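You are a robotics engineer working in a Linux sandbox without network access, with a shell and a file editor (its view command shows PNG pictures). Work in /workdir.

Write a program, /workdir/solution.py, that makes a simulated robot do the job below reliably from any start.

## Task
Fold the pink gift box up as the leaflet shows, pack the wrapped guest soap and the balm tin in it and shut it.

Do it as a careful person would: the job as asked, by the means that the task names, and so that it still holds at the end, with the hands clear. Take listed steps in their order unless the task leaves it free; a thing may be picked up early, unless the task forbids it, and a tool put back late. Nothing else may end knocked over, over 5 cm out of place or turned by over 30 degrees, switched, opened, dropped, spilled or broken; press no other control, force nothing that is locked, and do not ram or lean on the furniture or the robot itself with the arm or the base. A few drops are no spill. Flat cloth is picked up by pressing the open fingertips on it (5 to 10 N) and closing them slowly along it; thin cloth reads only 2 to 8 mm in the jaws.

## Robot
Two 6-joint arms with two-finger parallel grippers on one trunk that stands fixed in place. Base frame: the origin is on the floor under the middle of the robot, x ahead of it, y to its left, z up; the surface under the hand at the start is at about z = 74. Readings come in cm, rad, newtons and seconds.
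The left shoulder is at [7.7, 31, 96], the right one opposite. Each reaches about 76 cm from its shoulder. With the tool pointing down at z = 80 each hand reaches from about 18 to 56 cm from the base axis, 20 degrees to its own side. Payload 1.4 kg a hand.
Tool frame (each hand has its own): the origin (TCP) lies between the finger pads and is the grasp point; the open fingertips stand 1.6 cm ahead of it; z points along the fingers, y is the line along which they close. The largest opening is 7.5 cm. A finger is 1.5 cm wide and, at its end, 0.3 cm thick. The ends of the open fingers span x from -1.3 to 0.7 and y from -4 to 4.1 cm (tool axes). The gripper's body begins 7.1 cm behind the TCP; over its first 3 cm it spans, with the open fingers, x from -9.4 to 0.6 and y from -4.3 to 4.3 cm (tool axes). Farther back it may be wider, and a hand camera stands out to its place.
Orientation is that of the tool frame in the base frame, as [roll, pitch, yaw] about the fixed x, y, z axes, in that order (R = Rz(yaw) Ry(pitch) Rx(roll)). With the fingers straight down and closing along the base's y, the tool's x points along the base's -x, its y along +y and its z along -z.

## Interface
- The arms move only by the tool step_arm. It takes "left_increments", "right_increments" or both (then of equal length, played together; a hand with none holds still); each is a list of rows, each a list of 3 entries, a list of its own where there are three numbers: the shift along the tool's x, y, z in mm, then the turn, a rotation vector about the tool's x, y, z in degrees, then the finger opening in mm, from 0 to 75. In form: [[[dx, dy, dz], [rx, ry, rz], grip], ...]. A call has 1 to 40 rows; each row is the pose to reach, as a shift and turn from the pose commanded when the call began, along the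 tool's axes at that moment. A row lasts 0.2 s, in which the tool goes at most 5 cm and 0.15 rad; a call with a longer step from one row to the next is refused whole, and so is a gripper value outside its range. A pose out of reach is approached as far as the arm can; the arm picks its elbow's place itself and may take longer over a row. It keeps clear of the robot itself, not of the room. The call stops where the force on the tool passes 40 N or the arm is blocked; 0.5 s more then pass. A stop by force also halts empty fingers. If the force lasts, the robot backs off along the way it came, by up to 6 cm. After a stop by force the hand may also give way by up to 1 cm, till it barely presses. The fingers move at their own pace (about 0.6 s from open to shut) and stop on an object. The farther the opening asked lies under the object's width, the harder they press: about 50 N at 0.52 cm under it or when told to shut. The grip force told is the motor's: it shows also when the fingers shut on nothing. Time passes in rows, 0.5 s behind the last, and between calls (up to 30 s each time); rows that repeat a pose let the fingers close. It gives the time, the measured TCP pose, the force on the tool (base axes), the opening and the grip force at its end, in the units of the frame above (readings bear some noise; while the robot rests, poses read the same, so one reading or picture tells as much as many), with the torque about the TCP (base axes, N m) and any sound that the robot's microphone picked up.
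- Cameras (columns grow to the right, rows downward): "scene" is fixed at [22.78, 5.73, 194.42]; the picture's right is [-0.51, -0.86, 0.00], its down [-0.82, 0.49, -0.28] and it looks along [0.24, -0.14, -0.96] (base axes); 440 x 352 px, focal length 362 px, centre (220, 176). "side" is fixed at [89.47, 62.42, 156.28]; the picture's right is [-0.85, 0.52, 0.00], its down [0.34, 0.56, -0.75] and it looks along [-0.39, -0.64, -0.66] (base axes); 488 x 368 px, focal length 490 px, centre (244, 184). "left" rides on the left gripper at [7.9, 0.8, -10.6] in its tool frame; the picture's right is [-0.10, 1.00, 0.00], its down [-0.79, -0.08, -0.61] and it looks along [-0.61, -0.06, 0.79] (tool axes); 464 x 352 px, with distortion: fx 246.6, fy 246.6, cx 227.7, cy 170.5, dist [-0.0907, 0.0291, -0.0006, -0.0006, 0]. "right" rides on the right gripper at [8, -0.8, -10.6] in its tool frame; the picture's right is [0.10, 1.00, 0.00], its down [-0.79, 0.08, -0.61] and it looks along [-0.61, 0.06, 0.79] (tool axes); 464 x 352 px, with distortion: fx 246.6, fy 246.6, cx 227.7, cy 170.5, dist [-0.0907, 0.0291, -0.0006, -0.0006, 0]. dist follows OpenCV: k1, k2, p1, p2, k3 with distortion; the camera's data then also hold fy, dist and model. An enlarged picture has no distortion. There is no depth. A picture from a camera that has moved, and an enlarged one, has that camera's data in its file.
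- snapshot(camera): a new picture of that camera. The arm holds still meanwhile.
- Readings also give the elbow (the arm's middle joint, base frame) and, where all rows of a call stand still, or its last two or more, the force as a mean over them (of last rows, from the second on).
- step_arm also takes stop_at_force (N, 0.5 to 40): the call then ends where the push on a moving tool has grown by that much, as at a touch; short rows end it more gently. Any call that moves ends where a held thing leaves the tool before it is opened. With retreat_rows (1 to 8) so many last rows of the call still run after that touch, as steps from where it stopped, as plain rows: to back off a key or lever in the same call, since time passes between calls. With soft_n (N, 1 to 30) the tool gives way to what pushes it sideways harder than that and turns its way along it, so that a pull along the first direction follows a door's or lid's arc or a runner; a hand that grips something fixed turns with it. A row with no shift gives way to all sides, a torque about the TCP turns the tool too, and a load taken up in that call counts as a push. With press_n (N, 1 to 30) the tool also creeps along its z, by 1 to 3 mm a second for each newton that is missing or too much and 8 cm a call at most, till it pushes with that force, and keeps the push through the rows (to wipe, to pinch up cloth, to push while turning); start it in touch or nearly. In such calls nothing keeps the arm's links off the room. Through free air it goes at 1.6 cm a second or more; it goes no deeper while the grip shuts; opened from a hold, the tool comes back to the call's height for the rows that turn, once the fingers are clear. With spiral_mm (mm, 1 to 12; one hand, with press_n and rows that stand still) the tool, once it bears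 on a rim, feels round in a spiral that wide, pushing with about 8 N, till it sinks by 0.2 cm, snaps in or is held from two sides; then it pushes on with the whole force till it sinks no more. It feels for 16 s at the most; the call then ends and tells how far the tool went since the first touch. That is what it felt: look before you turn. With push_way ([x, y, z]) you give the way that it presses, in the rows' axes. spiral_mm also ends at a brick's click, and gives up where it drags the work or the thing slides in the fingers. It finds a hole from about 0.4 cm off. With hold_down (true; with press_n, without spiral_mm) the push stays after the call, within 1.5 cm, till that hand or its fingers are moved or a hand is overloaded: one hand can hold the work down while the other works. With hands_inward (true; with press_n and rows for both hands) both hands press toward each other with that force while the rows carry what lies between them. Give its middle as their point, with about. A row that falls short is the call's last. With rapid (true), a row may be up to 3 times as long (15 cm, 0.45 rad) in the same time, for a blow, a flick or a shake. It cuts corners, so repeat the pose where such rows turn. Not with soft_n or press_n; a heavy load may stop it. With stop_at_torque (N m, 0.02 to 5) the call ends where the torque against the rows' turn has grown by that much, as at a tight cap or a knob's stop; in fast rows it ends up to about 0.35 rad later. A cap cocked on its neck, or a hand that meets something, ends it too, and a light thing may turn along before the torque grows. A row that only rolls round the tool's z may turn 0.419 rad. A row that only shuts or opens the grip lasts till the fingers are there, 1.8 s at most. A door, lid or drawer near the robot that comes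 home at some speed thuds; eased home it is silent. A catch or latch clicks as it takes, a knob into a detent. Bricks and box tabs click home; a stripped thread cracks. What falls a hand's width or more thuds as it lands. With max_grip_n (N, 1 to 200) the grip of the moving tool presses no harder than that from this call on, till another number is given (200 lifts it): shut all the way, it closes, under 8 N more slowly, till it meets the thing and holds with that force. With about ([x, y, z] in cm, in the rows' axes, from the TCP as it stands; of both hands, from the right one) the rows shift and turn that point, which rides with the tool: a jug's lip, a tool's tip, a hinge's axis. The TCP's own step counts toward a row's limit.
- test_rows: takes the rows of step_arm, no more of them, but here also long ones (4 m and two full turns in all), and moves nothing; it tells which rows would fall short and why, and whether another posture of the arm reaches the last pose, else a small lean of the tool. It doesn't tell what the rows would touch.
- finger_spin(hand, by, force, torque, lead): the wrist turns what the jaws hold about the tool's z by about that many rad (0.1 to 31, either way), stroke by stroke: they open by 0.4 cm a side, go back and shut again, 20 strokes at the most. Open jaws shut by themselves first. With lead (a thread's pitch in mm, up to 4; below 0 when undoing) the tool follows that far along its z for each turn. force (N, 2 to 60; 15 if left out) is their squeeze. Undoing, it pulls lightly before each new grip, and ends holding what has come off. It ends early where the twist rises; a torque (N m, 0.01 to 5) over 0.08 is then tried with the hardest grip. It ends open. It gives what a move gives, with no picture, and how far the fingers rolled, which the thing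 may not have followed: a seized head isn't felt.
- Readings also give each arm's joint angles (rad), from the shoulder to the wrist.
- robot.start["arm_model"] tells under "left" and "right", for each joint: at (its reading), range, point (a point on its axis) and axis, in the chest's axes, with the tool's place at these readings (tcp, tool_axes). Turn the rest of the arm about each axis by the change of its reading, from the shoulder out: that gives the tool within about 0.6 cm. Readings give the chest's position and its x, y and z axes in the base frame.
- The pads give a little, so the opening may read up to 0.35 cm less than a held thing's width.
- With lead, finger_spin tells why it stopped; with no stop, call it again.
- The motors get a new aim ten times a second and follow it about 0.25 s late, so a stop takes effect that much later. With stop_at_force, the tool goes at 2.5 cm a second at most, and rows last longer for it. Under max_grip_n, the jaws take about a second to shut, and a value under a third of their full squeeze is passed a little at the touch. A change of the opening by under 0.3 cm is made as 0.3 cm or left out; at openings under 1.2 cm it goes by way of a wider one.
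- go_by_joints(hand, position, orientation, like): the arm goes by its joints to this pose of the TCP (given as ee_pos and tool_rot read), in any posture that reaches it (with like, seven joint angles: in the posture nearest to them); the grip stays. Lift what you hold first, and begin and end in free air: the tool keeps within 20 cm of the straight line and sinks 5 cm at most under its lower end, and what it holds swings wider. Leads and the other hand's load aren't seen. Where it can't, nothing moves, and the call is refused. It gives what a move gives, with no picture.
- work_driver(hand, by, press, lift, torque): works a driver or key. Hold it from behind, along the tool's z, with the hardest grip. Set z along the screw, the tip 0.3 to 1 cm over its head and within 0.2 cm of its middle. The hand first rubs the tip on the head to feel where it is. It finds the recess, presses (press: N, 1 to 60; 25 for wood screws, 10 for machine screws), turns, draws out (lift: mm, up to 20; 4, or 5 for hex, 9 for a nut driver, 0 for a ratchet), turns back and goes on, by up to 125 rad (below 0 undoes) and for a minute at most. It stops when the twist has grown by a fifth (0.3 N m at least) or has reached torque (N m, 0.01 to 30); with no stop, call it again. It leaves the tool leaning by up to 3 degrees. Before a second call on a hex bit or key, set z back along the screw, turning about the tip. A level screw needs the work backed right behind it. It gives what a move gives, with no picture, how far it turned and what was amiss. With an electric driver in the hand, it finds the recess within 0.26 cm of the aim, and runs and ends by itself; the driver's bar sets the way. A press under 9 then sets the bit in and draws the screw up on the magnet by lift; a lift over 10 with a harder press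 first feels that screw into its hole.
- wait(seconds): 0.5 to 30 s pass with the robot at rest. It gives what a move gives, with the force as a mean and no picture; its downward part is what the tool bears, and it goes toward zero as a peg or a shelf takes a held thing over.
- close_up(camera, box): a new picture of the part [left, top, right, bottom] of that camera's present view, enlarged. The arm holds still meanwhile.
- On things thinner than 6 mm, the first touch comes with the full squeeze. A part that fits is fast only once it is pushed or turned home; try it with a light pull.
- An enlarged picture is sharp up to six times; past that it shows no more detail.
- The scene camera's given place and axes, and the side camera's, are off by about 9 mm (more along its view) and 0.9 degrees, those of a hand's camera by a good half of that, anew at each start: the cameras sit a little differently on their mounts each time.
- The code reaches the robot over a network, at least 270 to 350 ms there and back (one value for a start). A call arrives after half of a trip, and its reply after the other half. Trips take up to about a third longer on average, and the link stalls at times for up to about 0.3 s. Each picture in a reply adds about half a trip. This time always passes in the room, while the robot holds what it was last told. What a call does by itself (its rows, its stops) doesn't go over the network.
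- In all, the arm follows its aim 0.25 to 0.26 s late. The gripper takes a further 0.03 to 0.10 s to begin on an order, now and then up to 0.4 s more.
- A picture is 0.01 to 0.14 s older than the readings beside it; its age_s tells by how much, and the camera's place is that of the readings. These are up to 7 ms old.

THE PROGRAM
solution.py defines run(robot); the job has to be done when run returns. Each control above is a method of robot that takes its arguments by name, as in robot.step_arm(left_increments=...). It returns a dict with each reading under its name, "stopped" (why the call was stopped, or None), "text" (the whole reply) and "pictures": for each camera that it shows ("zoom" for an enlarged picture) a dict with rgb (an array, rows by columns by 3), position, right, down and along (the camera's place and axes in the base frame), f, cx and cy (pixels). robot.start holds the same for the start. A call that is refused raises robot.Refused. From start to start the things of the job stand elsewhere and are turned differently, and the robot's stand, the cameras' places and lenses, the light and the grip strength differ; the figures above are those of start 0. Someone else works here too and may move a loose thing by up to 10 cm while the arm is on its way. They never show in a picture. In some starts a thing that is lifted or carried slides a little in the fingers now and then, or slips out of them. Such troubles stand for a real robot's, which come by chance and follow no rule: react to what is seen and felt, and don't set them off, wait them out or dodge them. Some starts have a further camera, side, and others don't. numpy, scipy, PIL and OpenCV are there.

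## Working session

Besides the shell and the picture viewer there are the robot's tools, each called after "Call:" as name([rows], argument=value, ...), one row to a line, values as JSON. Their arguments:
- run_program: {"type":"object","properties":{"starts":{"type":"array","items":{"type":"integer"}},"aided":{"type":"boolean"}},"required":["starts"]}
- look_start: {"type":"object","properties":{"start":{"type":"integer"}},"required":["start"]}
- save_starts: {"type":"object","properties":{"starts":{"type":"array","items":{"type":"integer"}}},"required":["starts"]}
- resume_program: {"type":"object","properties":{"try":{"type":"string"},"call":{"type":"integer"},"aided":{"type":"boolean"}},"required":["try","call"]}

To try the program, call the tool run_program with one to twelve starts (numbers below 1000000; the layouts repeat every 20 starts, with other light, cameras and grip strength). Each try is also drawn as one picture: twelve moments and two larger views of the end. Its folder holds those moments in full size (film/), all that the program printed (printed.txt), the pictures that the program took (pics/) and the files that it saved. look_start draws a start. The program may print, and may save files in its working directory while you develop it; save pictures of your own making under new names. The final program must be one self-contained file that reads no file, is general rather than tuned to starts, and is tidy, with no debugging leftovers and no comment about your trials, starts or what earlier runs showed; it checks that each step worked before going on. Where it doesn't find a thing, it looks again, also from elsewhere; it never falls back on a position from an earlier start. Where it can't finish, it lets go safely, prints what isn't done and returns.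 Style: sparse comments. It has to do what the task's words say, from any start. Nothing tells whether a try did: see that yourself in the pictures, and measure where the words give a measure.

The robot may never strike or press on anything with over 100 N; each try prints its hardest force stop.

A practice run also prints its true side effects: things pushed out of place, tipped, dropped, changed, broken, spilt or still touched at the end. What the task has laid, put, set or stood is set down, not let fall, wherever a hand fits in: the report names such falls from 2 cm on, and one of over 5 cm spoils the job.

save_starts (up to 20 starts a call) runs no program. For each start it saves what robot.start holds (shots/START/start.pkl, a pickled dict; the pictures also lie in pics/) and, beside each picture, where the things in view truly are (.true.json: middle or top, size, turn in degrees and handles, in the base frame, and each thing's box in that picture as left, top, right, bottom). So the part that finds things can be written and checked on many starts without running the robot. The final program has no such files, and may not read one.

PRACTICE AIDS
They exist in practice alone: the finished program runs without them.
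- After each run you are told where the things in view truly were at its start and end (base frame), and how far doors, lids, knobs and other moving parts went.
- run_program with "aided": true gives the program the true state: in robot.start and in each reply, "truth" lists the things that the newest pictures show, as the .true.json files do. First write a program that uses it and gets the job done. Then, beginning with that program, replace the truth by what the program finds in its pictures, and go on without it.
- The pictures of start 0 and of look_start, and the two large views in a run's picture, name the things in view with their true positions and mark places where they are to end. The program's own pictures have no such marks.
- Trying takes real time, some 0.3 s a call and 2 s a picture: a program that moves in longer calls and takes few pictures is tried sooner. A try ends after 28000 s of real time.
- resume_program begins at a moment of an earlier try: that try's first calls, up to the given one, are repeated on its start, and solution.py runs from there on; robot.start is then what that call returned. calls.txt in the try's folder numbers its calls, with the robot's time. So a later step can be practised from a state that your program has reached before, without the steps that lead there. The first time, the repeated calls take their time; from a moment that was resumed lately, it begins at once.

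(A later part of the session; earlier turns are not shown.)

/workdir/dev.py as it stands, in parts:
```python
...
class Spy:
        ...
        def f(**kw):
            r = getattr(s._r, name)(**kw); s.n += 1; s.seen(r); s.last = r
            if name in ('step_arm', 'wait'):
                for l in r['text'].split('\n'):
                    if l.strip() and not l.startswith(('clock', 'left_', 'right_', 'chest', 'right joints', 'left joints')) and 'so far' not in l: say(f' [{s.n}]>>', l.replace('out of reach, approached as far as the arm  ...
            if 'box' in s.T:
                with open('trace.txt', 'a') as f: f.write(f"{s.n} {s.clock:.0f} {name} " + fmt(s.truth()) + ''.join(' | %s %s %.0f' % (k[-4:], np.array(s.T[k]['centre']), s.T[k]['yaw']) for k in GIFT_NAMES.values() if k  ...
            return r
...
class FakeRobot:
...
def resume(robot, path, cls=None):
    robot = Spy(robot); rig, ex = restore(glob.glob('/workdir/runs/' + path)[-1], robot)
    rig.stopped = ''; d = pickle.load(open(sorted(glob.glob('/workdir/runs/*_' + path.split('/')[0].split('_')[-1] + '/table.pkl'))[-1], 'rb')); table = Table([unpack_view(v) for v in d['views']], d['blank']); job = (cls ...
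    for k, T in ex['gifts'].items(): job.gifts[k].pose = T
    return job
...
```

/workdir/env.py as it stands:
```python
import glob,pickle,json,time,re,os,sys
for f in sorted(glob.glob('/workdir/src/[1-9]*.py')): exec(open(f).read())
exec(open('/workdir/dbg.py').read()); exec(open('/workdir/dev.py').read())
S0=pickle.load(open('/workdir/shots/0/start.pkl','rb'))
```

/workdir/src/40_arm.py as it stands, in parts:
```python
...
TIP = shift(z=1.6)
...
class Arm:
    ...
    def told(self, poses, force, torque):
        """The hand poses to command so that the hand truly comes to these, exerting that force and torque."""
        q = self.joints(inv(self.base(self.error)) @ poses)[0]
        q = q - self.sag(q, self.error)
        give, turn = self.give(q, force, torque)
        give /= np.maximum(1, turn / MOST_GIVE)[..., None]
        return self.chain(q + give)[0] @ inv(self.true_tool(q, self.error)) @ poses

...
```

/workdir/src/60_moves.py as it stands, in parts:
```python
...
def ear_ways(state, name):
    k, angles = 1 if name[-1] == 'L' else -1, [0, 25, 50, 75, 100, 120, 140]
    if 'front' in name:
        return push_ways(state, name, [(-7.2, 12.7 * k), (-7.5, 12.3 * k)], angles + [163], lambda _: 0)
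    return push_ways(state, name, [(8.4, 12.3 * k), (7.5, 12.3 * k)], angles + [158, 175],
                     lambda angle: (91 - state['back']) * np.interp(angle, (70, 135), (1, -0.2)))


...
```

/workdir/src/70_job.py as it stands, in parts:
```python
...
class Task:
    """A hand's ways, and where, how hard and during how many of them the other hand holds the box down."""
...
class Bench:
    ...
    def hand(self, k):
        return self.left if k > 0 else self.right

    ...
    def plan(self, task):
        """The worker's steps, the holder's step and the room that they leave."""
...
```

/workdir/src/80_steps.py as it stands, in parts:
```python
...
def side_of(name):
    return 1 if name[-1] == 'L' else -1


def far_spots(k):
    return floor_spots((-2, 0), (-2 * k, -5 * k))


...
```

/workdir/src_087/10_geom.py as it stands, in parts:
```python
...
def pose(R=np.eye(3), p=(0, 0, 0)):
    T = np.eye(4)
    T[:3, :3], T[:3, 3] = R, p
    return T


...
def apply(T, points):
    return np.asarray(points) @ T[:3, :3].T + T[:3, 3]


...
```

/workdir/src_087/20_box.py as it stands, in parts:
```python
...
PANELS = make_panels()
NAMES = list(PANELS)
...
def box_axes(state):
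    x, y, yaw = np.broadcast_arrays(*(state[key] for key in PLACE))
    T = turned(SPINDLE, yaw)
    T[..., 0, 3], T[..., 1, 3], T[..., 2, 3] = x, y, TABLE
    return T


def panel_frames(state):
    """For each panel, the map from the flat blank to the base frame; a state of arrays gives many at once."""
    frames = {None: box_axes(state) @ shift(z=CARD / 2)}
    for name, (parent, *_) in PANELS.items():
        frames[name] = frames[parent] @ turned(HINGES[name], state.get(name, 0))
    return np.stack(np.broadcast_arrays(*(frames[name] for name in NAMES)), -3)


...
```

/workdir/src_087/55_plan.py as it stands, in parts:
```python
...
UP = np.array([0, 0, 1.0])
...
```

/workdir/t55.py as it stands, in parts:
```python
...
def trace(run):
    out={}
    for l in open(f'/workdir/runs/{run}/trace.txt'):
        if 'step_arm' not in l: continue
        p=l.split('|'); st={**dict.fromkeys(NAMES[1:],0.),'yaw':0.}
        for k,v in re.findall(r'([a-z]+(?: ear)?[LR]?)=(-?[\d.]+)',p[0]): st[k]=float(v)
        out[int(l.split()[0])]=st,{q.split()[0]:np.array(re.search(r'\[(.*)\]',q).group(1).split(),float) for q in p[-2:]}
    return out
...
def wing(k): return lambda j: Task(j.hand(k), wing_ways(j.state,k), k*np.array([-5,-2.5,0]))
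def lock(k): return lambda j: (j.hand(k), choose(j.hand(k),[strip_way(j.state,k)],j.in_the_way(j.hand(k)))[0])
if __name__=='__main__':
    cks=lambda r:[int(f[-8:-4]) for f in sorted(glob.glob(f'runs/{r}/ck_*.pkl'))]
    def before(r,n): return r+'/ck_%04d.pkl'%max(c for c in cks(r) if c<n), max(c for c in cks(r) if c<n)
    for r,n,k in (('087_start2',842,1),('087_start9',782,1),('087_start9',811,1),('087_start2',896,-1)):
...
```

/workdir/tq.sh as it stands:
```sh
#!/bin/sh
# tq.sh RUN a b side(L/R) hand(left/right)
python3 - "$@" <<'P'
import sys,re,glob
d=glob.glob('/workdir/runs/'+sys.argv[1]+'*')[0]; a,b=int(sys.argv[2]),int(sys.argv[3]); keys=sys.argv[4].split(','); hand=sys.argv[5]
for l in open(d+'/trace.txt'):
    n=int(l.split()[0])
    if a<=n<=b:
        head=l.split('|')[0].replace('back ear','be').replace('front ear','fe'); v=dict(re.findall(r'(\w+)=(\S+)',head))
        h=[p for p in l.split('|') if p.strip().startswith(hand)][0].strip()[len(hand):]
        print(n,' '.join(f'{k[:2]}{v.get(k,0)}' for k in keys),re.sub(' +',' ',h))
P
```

```bash
cd /workdir && export OMP_NUM_THREADS=1 OPENBLAS_NUM_THREADS=1 && cat > t58.py <<'P'
# t58.py RUN_start n_end name : pushes in the true panel frame
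exec(open('t55.py').read().split("if __name__")[0])
cks=lambda r:[int(f[-8:-4]) for f in sorted(glob.glob(f'runs/{r}/ck_*.pkl'))]
def show2(r,n,name):
    a=max(c for c in cks(r) if c<n); job=resume(FakeRobot(S0),r+'/ck_%04d.pkl'%a); k=side_of(name); w=job.hand(k)
    task=Task(w,ear_ways(job.state,name),far_spots(k)) if 'ear' in name else wing(k)(job); steps=job.plan(task)[0]
    G=job.rig.robot.T['gauge']['T']; tr=trace(r); par=PANELS[name][0]
    calls=[l.split() for l in open(f'runs/{r}/calls.txt')]; ns=[m for m in range(a,n) if m in tr]
    # the follow calls: last run of consecutive step_arm calls that is long enough
    runs=[]
    for m in ns:
        if runs and runs[-1][-1]==m-1: runs[-1].append(m)
        else: runs.append([m])
    run=max(runs,key=len); run=run[-len(steps)-1:-1] if len(run)>len(steps) else run
    print(r,n,name,'believed',par,round(job.state[par]))
    for m,s in list(zip(run,steps))[1:-3]:
        st,pos=tr[m]; tip=pos[w.name]+s.pose[:3,3]-(w.told(s.pose,0*UP,0*UP)@inv(TIP))[:3,3]
        F=inv(G@panel_frames(st)[NAMES.index(name)]); print('  %s%.0f %.0f yaw%.0f'%(par[0],st[par],st[name],st['yaw']),apply(F,tip).round(1),'z',(F[:3,:3]@s.pose[:3,2]).round(1),'x',(F[:3,:3]@s.pose[:3,0]).round(1),'lag',(inv(box_axes(job.state))[:3,:3]@(s.pose[:3,3]-tip)).round(1))
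a=sys.argv[1:]
for i in range(0,len(a),3): show2(a[i],int(a[i+1]),a[i+2].replace('_',' '))
P
python t58.py 088_start9 324 front_earL 088_start2 345 front_earL 088_start2 376 back_earL 088_start9 398 back_earL 088_start2 466 back_earR 088_start1 844 wingL 2>&1 | sed 's/\[ */[/g; s/  */ /g'
```

```text
088_start9 324 front earL believed front 85
 f85 -6 yaw-2 [-7.2 12.7 -0.6] z [0.8 -0.4 0.3] x [0.4 0.9 0.1] lag [0.2 0. 0. ]
 f90 17 yaw-2 [-7.6 12.3 -0.1] z [0.7 -0.4 0.6] x [0.6 0.8 -0.1] lag [0. 0.2 -0.2]
 f95 30 yaw-4 [-7.8 11.5 -0.2] z [0.6 -0.2 0.7] x [0.6 0.8 -0.2] lag [0.5 0.1 -0. ]
 f95 30 yaw-5 [-7.3 10. -0.2] z [0.6 -0.4 0.6] x [0.7 0.7 -0.3] lag [1.5 0. 0.5]
 f99 13 yaw-7 [-7.6 7.8 -0.2] z [0.6 -0.7 0.3] x [0.7 0.7 -0.1] lag [2.1 0.4 0.2]
 f99 13 yaw-8 [-7.8 7.1 -1.7] z [0.7 -0.7 0.1] x [0.7 0.7 -0.2] lag [3.1 -0.6 -0.3]
 f99 13 yaw-8 [-7.7 6.3 -1.8] z [0.7 -0.7 0.1] x [0.7 0.6 -0.2] lag [2.8 -1.1 -0.3]
 f99 14 yaw-8 [-7.2 5.1 -1.8] z [0.7 -0.7 0.1] x [0.7 0.6 -0.2] lag [2.1 -0.8 0. ]
 f98 15 yaw-9 [-7.3 5.4 -1.6] z [0.7 -0.7 0.2] x [0.7 0.6 -0.3] lag [2.9 -0.2 0.1]
088_start2 345 front earL believed front 87
 f86 -7 yaw-2 [-7.4 12.8 -0.4] z [0.7 -0.7 0.1] x [0.6 0.6 0.4] lag [0.1 0. -0.1]
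 f86 26 yaw-2 [-7.7 12.6 -0.1] z [0.7 -0.6 0.5] x [0.6 0.8 0. ] lag [-0.4 0.2 -0.4]
 f89 49 yaw-2 [-7.8 12.3 -0.3] z [0.7 -0.3 0.7] x [0.6 0.7 -0.3] lag [-0.1 0.2 -0.3]
 f89 81 yaw-2 [-8.2 12.2 -0.5] z [0.7 0.1 0.7] x [0.6 0.5 -0.6] lag [-0.2 0.4 -0.6]
 f82 105 yaw-2 [-7.6 12.3 -0.5] z [0.7 0.1 0.7] x [0.7 0. -0.7] lag [0.2 0.4 -0.4]
 f78 125 yaw-2 [-7.3 12.3 -0.4] z [0.6 0.1 0.8] x [0.7 -0.6 -0.4] lag [0.4 0.4 -0.3]
 f76 138 yaw-2 [-7.2 12.2 -0.2] z [0.6 0.3 0.8] x [0.7 -0.7 -0.3] lag [0.5 0.1 -0.1]
 f75 163 yaw-2 [-7. 12.1 -0.1] z [0.6 0.6 0.6] x [0.7 -0.8 0.1] lag [0.6 0. 0.3]
 f75 141 yaw-2 [-7. 12.2 -0.4] z [0.6 0.3 0.8] x [0.7 -0.7 -0.2] lag [0.4 0.2 -0. ]
088_start2 376 back earL believed back 76
 b77 -12 yaw-2 [8. 12.3 -1.2] z [-0.3 -0.9 -0.3] x [-0.5 -0.1 0.9] lag [-0.1 -0. 0.4]
 b81 20 yaw-2 [8. 12.3 -0.7] z [-0.5 -0.7 0.4] x [-0.2 0.6 0.8] lag [0.8 0.1 0.3]
 b83 38 yaw-2 [7. 12.9 -0.4] z [-0.5 -0.6 0.6] x [-0.2 0.8 0.6] lag [0.9 -0. 0.8]
 b83 52 yaw-2 [6.5 13.2 -0.2] z [-0.5 -0.4 0.8] x [-0.2 0.9 0.4] lag [0.7 -0.2 0.8]
 b77 65 yaw-2 [5.7 13. 0.4] z [-0.5 -0.5 0.7] x [-0.2 0.9 0.4] lag [0.5 -0.1 0.9]
 b72 79 yaw-2 [5.5 12.9 0.8] z [-0.4 -0.5 0.8] x [-0.3 0.9 0.5] lag [0.7 -0.2 1.1]
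 b72 94 yaw-2 [5.5 12.7 1. ] z [-0.3 -0.5 0.8] x [-0.2 0.9 0.5] lag [0.8 -0.1 1.5]
 b55 107 yaw-2 [5.2 12.4 1.3] z [-0.2 -0.4 0.9] x [-0.4 0.9 0.3] lag [0.6 -0.2 1. ]
 b45 119 yaw-2 [5.5 12.1 1.7] z [0.1 -0.4 0.9] x [-0.4 0.8 0.4] lag [0.3 -0. 0.8]
 b43 103 yaw-4 [5.4 10.5 2.6] z [0.1 -0.6 0.8] x [-0.4 0.7 0.6] lag [0.2 -0.5 1.2]
 b46 80 yaw-4 [5. 10.3 2.7] z [0.1 -0.9 0.4] x [-0.3 0.4 0.9] lag [-0.3 -0.6 1.4]
088_start9 398 back earL believed back 78
 b79 -16 yaw0 [8.2 12.1 -1.5] z [-0.3 -0.9 -0.3] x [-0.5 -0.1 0.9] lag [-0.3 0.1 0.3]
 b82 22 yaw0 [8. 12.3 -0.7] z [-0.5 -0.7 0.5] x [-0.2 0.6 0.8] lag [0.9 -0.1 0.3]
 b83 38 yaw0 [7. 12.7 -0.6] z [-0.5 -0.5 0.7] x [-0.2 0.8 0.6] lag [0.8 -0.1 0.8]
 b83 53 yaw0 [6.6 12.7 -0.3] z [-0.5 -0.4 0.8] x [-0.2 0.9 0.3] lag [0.4 -0.1 0.8]
 b83 74 yaw0 [6.4 12.7 -0.1] z [-0.5 -0.3 0.8] x [-0.1 1. 0.3] lag [0.4 0.1 0.6]
 b83 95 yaw0 [6.8 12.4 -0.1] z [-0.5 -0.2 0.9] x [-0.1 1. 0.2] lag [0.1 -0. 0.7]
 b83 114 yaw0 [7. 12.1 -0. ] z [-0.4 -0.1 0.9] x [-0. 1. 0.1] lag [0. -0.1 0.7]
 b76 138 yaw0 [7.6 12.1 -0.1] z [-0.4 0.2 0.9] x [-0.1 1. -0.3] lag [-0.3 -0.1 0. ]
 b76 157 yaw0 [7.3 12.1 -0.2] z [-0.3 0.3 0.9] x [-0. 0.9 -0.3] lag [-0.2 -0.2 0.3]
 b76 172 yaw0 [7.4 12.4 -0.3] z [-0.3 0.5 0.8] x [-0. 0.8 -0.6] lag [0.1 -0.1 0.1]
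 b76 147 yaw0 [6.7 12.2 -0.2] z [-0.4 0.3 0.9] x [-0.1 0.9 -0.4] lag [0.1 -0.2 0.8]
088_start2 466 back earR believed back 57
 b67 -1 yaw-4 [7.1 -12.3 -1.4] z [-0.4 0.8 -0.4] x [-0.3 0.3 0.9] lag [0.2 0.1 1. ]
 b69 24 yaw-4 [7.3 -11.7 -1.3] z [-0.3 0.9 -0.2] x [-0.5 0. 0.9] lag [0.5 -0.3 1. ]
 b76 48 yaw-4 [7. -12.6 -0.5] z [-0.4 0.8 0.4] x [-0.2 -0.5 0.8] lag [0.9 -0.5 0.5]
 b72 54 yaw-4 [5.7 -13. 0.4] z [-0.4 0.8 0.5] x [-0.3 -0.6 0.7] lag [0.8 -0.5 0.9]
 b68 62 yaw-4 [5. -13. 1.2] z [-0.4 0.7 0.6] x [-0.3 -0.7 0.6] lag [0.8 -0.4 0.8]
 b48 76 yaw-4 [4.4 -12.7 1.6] z [-0.2 0.7 0.7] x [-0.6 -0.7 0.4] lag [0.9 -0.4 0.9]
 b38 86 yaw-4 [4.7 -12.1 2.3] z [0.2 0.6 0.8] x [-0.6 -0.6 0.5] lag [0.7 -0.6 1. ]
 b27 82 yaw-1 [4.6 -11.3 3. ] z [0.3 0.6 0.7] x [-0.7 -0.4 0.6] lag [0.5 -0.4 0.8]
 b26 78 yaw1 [4.6 -10.7 3.1] z [0.3 0.7 0.7] x [-0.7 -0.3 0.6] lag [0.6 -0.1 0.6]
 b27 62 yaw2 [4.9 -8.4 3. ] z [0.3 0.9 0.2] x [-0.5 0. 0.9] lag [0.4 0.1 1.1]
 b37 44 yaw2 [5.1 -8.7 4. ] z [0.2 1. -0.2] x [-0.4 0.2 0.9] lag [0.1 -0.4 0.8]
088_start1 844 wingL believed lid -26
 l-25 3 yaw0 [17.5 11.6 -0.9] z [-0.4 -0.9 0.1] x [0.1 0.1 1. ] lag [0.1 -0.1 0.6]
 l-3 11 yaw0 [17.9 11. -0.1] z [-0.5 -0.9 0.1] x [0.5 -0.1 0.9] lag [0.9 0.5 0.1]
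 l4 9 yaw0 [18.7 10.3 -0.1] z [-0.5 -0.8 0.2] x [0.6 -0.2 0.8] lag [0.1 0.3 -0.2]
 l5 7 yaw0 [19. 8.9 -0.1] z [-0.5 -0.9 0.2] x [0.6 -0.2 0.8] lag [-0.7 0.1 -0.2]
 l5 9 yaw-1 [19.2 7.4 0.1] z [-0.5 -0.8 0.2] x [0.6 -0.2 0.8] lag [-0.7 0.1 -0.2]
 l8 39 yaw-1 [19.2 5.8 -0.2] z [-0.6 -0.8 0.2] x [0.4 -0.1 0.9] lag [-1.2 -0.4 -0.4]
 l7 40 yaw-1 [18.6 4.7 -0.2] z [-0.5 -0.8 0.2] x [0.4 -0.1 0.9] lag [-1.2 -0.7 -0.3]
 l7 39 yaw-1 [17.5 3.4 -0.5] z [-0.6 -0.8 0.2] x [0.4 -0.1 0.9] lag [-1.1 -0.7 0. ]
 l6 35 yaw-1 [16.7 2.8 -1.2] z [-0.5 -0.8 0.1] x [0.4 -0.2 0.9] lag [-1.1 -0.7 0.2]
 l5 39 yaw-1 [17.7 4. -0. ] z [-0.5 -0.8 0.2] x [0.4 -0.1 0.9] lag [-1.3 -0.5 0.3]
```

```bash
cd /workdir && ./tq.sh 088_start9 562 615 x,y,yaw,front,back,outerL,topL,innerL left | grep -v "g0 \[0\]" | cut -c1-110; ls runs/088_start9/pics | grep png | sort -n | tail -14 | tr '\n' ' '
```

```text
562 x37.1 y-16.0 ya-2.8 fr89 ba91 ou90 to75 in96  w1.48 g7 [35.2 -9. 79.5]
563 x37.1 y-16.0 ya-2.7 fr89 ba91 ou90 to69 in111  w0.87 g30 [35.3 -8.8 79.6]
564 x37.1 y-16.0 ya-2.7 fr89 ba91 ou90 to70 in110  w0.87 g29 [35.2 -8.8 79.5]
565 x37.1 y-16.0 ya-2.7 fr89 ba91 ou90 to70 in110  w0.87 g29 [35.2 -8.8 79.5]
566 x37.1 y-16.0 ya-2.7 fr89 ba91 ou90 to70 in110  w0.87 g29 [35.4 -8.8 79.6]
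567 x37.1 y-16.0 ya-2.7 fr89 ba91 ou90 to70 in110  w0.87 g29 [35.2 -8.8 79.5]
568 x37.1 y-16.0 ya-2.7 fr89 ba91 ou90 to70 in110  w0.87 g29 [35.3 -8.7 79.5]
569 x37.1 y-16.0 ya-2.7 fr89 ba91 ou90 to69 in110  w2.77 g0 [35.5 -8.9 79.4]
570 x37.1 y-16.0 ya-2.7 fr89 ba91 ou90 to69 in110  w2.77 g0 [35.4 -8.7 84.8]
571 x37.1 y-16.0 ya-2.7 fr89 ba91 ou90 to69 in109  w2.77 g0 [35.4 -8.7 84.9]
573 x37.1 y-16.0 ya-2.7 fr89 ba91 ou90 to69 in109  w7.50 g0 [ 31.5 4.4 110.7]
574 x37.1 y-16.0 ya-2.7 fr89 ba91 ou90 to69 in109  w7.50 g0 [ 31.5 4.4 110.7]
575 x37.1 y-16.0 ya-2.7 fr89 ba91 ou90 to69 in109  w7.50 g0 [ 31.5 4.4 110.7]
579 x37.1 y-16.0 ya-2.6 fr89 ba91 ou90 to69 in109  w0.00 g36 [35.4 -7.4 89.6]
580 x37.1 y-16.0 ya-2.6 fr89 ba91 ou90 to69 in109  w0.00 g35 [35.9 -8.7 84.6]
582 x37.1 y-16.0 ya-2.6 fr89 ba91 ou90 to69 in109  w0.00 g36 [36.1 -8.9 83.3]
583 x37.1 y-16.0 ya-2.8 fr86 ba91 ou90 to70 in109  w0.00 g36 [35.8 -9. 82.9]
584 x37.1 y-16.0 ya-2.8 fr86 ba91 ou90 to70 in109  w0.00 g36 [35.8 -9.1 82.7]
585 x37.1 y-16.0 ya-2.8 fr86 ba91 ou90 to70 in109  w0.00 g36 [35.7 -9.1 82.6]
586 x37.1 y-16.0 ya-2.8 fr86 ba91 ou90 to70 in109  w0.00 g36 [35.7 -9.1 82.5]
587 x37.1 y-16.0 ya-2.5 fr86 ba91 ou90 to69 in109  w0.00 g35 [35.6 -9.2 82.4]
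588 x37.1 y-16.0 ya-2.5 fr86 ba91 ou90 to69 in109  w0.00 g35 [35.6 -9.2 82.2]
589 x37.1 y-16.1 ya-2.5 fr86 ba91 ou90 to70 in109  w0.00 g35 [35.9 -8.8 85.2]
591 x37.1 y-16.1 ya-2.5 fr86 ba91 ou90 to70 in109  w0.00 g36 [35.9 -8.8 85.3]
592 x37.1 y-16.1 ya-2.5 fr86 ba91 ou90 to70 in109  w0.00 g35 [35.9 -8.8 85.3]
593 x37.1 y-16.1 ya-2.8 fr86 ba91 ou90 to70 in109  w7.50 g0 [ 28. -1.3 107.6]
594 x37.1 y-16.1 ya-2.8 fr86 ba91 ou90 to70 in109  w7.50 g0 [ 28. -1.2 107.8]
598 x37.1 y-16.1 ya-2.5 fr86 ba91 ou90 to70 in109  w2.83 g0 [32.9 -8.7 95.4]
599 x37.1 y-16.1 ya-2.5 fr86 ba91 ou90 to70 in109  w2.83 g0 [35.3 -8.7 85.6]
600 x37.1 y-16.1 ya-2.5 fr86 ba91 ou90 to70 in109  w2.83 g0 [35.5 -8.6 85.5]
602 x37.1 y-16.1 ya-2.5 fr86 ba91 ou90 to70 in109  w2.83 g0 [35.4 -8.6 78.4]
603 x37.1 y-15.9 ya-3.1 fr86 ba91 ou90 to70 in110  w0.84 g51 [35.5 -8.6 78.3]
604 x37.1 y-15.9 ya-3.4 fr86 ba91 ou90 to70 in110  w0.89 g13 [35.5 -8.5 78.2]
605 x37.1 y-15.9 ya-3.4 fr86 ba91 ou90 to71 in109  w0.91 g6 [35.5 -8.5 78.1]
606 x37.1 y-15.9 ya-3.4 fr86 ba91 ou90 to71 in109  w0.84 g51 [35.6 -8.5 78.3]
607 x37.1 y-15.9 ya-3.4 fr86 ba91 ou90 to71 in109  w0.89 g13 [35.5 -8.5 78.2]
608 x37.1 y-15.9 ya-3.4 fr86 ba91 ou90 to72 in108  w0.91 g6 [35.5 -8.5 78.1]
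609 x37.1 y-15.2 ya-4.0 fr85 ba90 ou89 to71 in90  w2.83 g0 [35.6 -8.6 78.2]
610 x36.1 y-14.2 ya-3.5 fr84 ba84 ou88 to71 in88  w2.83 g1 [35.4 -8.3 84.3]
612 x36.1 y-14.3 ya-3.5 fr84 ba84 ou88 to71 in88  w2.83 g1 [35.5 -8.3 84.4]
613 x19.9 y-12.3 ya8.5 fr84 ba84 ou52 to51 in62  w7.50 g0 [ 28. -1.1 107.6]
673_right.png 674_left.png 675_zoom.png 678_zoom.png 679_left.png 680_right.png 681_zoom.png 684_zoom.png 685_left.png 686_right.png 687_zoom.png 691_zoom.png 692_left.png 693_right.png 
```

```bash
cd /workdir && ./lg.py '08[78]:*' 'roll_side|lock_side|pinch_side' 210 | grep -v "^roll_side inner. carry\|lock_side top.  => t.=9[0-9] i" | sed 's/r[0-9.-]*\/[0-9.-]* //; s/~[0-9]*\/[0-9]\/[0-9]>[0-9/]* lag[0-9.]* //' | cut -c1-190
```

```text
== 087_start12
~90/83/83>90/83/83 lag1.5 [539]>> heard: click, click  => front=88 back=89 feL=90 beL=90 oL=90 tL=81 iL=99 [n549]
lock_side topL  => [n568]
roll_side innerR ~90/94/68>90/94/68 [650]>> stopped in row 2 (right hand): the held thing left the tool 90/72/102 lag0.9  => oR=90 tR=76 iR=103 [n668]
lock_side topR [673]>> heard: click, click  => back=89 tR=90 iR=89 [n686]
== 087_start13
~90/80/88>90/80/88 lag1.7  => back=88 lid=-5 oL=51 tL=54 iL=62 [n656]
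roll_side innerL ~51/54/62>51/54/62 lag0.9 ~89/74/98>89/74/98 lag1.4  => front=89 oL=90 tL=70 iL=109 [n698]
lock_side topL  => front=85 [n716]
pinch_side innerL  => [n738]
lock_side topL  => [n757]
pinch_side innerL  => tL=75 iL=104 [n778]
lock_side topL [784]>> heard: click, click  => front=88 back=88 tL=81 iL=98 [n797]
roll_side innerR ~89/80/90>89/80/90 lag1.0 [877]>> heard: click, click  => feR=90 oR=90 tR=81 iR=98 [n887]
== 087_start2
roll_side innerL ~90/88/77>90/88/77 lag1.6 [610]>> heard: click, click  => front=89 back=91 feL=90 beL=90 oL=90 tL=81 iL=98 [n621]
lock_side topL  => [n640]
roll_side innerR ~90/84/83>90/84/83 lag1.0 [700]>> heard: click, click  => oR=90 tR=82 iR=98 [n712]
== 087_start6
~90/86/79>90/86/79 lag1.5 [493]>> heard: click, click  => front=89 back=89 feL=90 oL=90 tL=80 iL=99 [n503]
roll_side innerR ~90/82/84>90/82/84 lag1.0 [583]>> heard: click, click  => oR=90 tR=82 iR=98 x=37.1 [n593]
== 087_start7
~90/82/85>90/82/85 lag1.7 [486]>> heard: click, click  => front=89 back=91 feL=90 beL=90 oL=90 tL=81 iL=98 [n497]
lock_side topL  => [n514]
roll_side innerR ~90/80/87>90/80/87 lag0.9 [577]>> heard: click, click  => oR=90 tR=82 iR=98 [n587]
== 087_start9
~90/86/79>90/86/79 lag1.5 [547]>> heard: click, click  => front=89 back=88 feL=90 oL=90 tL=81 iL=98 [n557]
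lock_side topL  => [n574]
roll_side innerR ~90/85/81>90/85/81 lag1.0 [638]>> stopped in row 2 (left hand): the force on the tool passed its limit at 40 N (the readings are from after the [643]>> heard: click, click  
== 088_start0
~90/82/85>90/82/85 lag1.7  => back=89 oL=52 tL=54 iL=62 [n612]
roll_side innerL ~52/54/62>52/54/62 lag0.8 ~90/77/89>90/77/89 [636]>> stopped in row 2 (left hand): the held thing left the tool 89/75/97 lag1.0  => front=89 oL=90 tL=77 iL=102 [n652]
lock_side topL [658]>> heard: click, click  => tL=90 iL=89 [n671]
roll_side innerR ~90/80/88>90/80/88 lag1.0 [742]>> heard: click, click  => oR=90 tR=80 iR=99 [n753]
== 088_start1
~90/99/58>90/99/58 [542]>> stopped in row 2 (left hand): the held thing left the tool 89/80/88 lag1.8 [546]>> heard: click, click  => front=89 back=88 lid=-23 feL=90 beL=90 oL=90 tL=80 iL=99
roll_side innerR ~89/86/80>89/86/80 lag1.0  => oR=51 tR=54 iR=62 [n671]
roll_side innerR ~90/76/85>90/76/85 [685]>> stopped in row 2 (right hand): the held thing left the tool 89/74/98 lag0.9 [689]>> heard: click, click  => feR=90 oR=90 tR=81 iR=98 [n699]
== 088_start13
~90/79/89>90/79/89 lag1.8 [634]>> heard: click, click  => front=89 back=88 feL=90 oL=90 tL=81 iL=99 [n644]
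roll_side innerR ~89/82/86>89/82/86 lag1.1  => feR=90 oR=90 tR=77 iR=102 x=38.8 [n761]
lock_side topR [766]>> heard: click, click  => back=89 tR=90 iR=90 [n780]
== 088_start2
== 088_start3
roll_side innerL ~90/84/81>90/84/81 lag1.4 [506]>> heard: click, click  => front=89 back=91 feL=90 beL=90 oL=90 tL=80 iL=99 [n515]
roll_side innerR ~90/81/87>90/81/87 lag1.1 [595]>> heard: click, click  => oR=90 tR=82 iR=97 [n608]
== 088_start9
~90/86/78>90/86/78 lag1.4  => front=89 back=91 oL=90 tL=69 iL=109 [n578]
lock_side topL  => front=86 [n597]
pinch_side innerL err616 lid+70 tuck-17 feL-33 beL-108 wL+83 oL+21 tL+61 beR-106 wR+85 oR+102 tR+83 x+6.1 y+1.0 yaw+2.3 UNCLEAR err622 back-85 lid+6 feL-19 beL-87 wL+109 oL+29 feR-25 beR-86 
```

```bash
cd /workdir && wc -l src/*.py dev.py
```

```text
    90 src/10_geom.py
   114 src/20_box.py
   275 src/30_vision.py
   204 src/35_track.py
   196 src/40_arm.py
   247 src/50_rig.py
   199 src/55_plan.py
   377 src/60_moves.py
   344 src/70_job.py
   349 src/80_steps.py
    23 src/90_run.py
   155 dev.py
  2573 total
```

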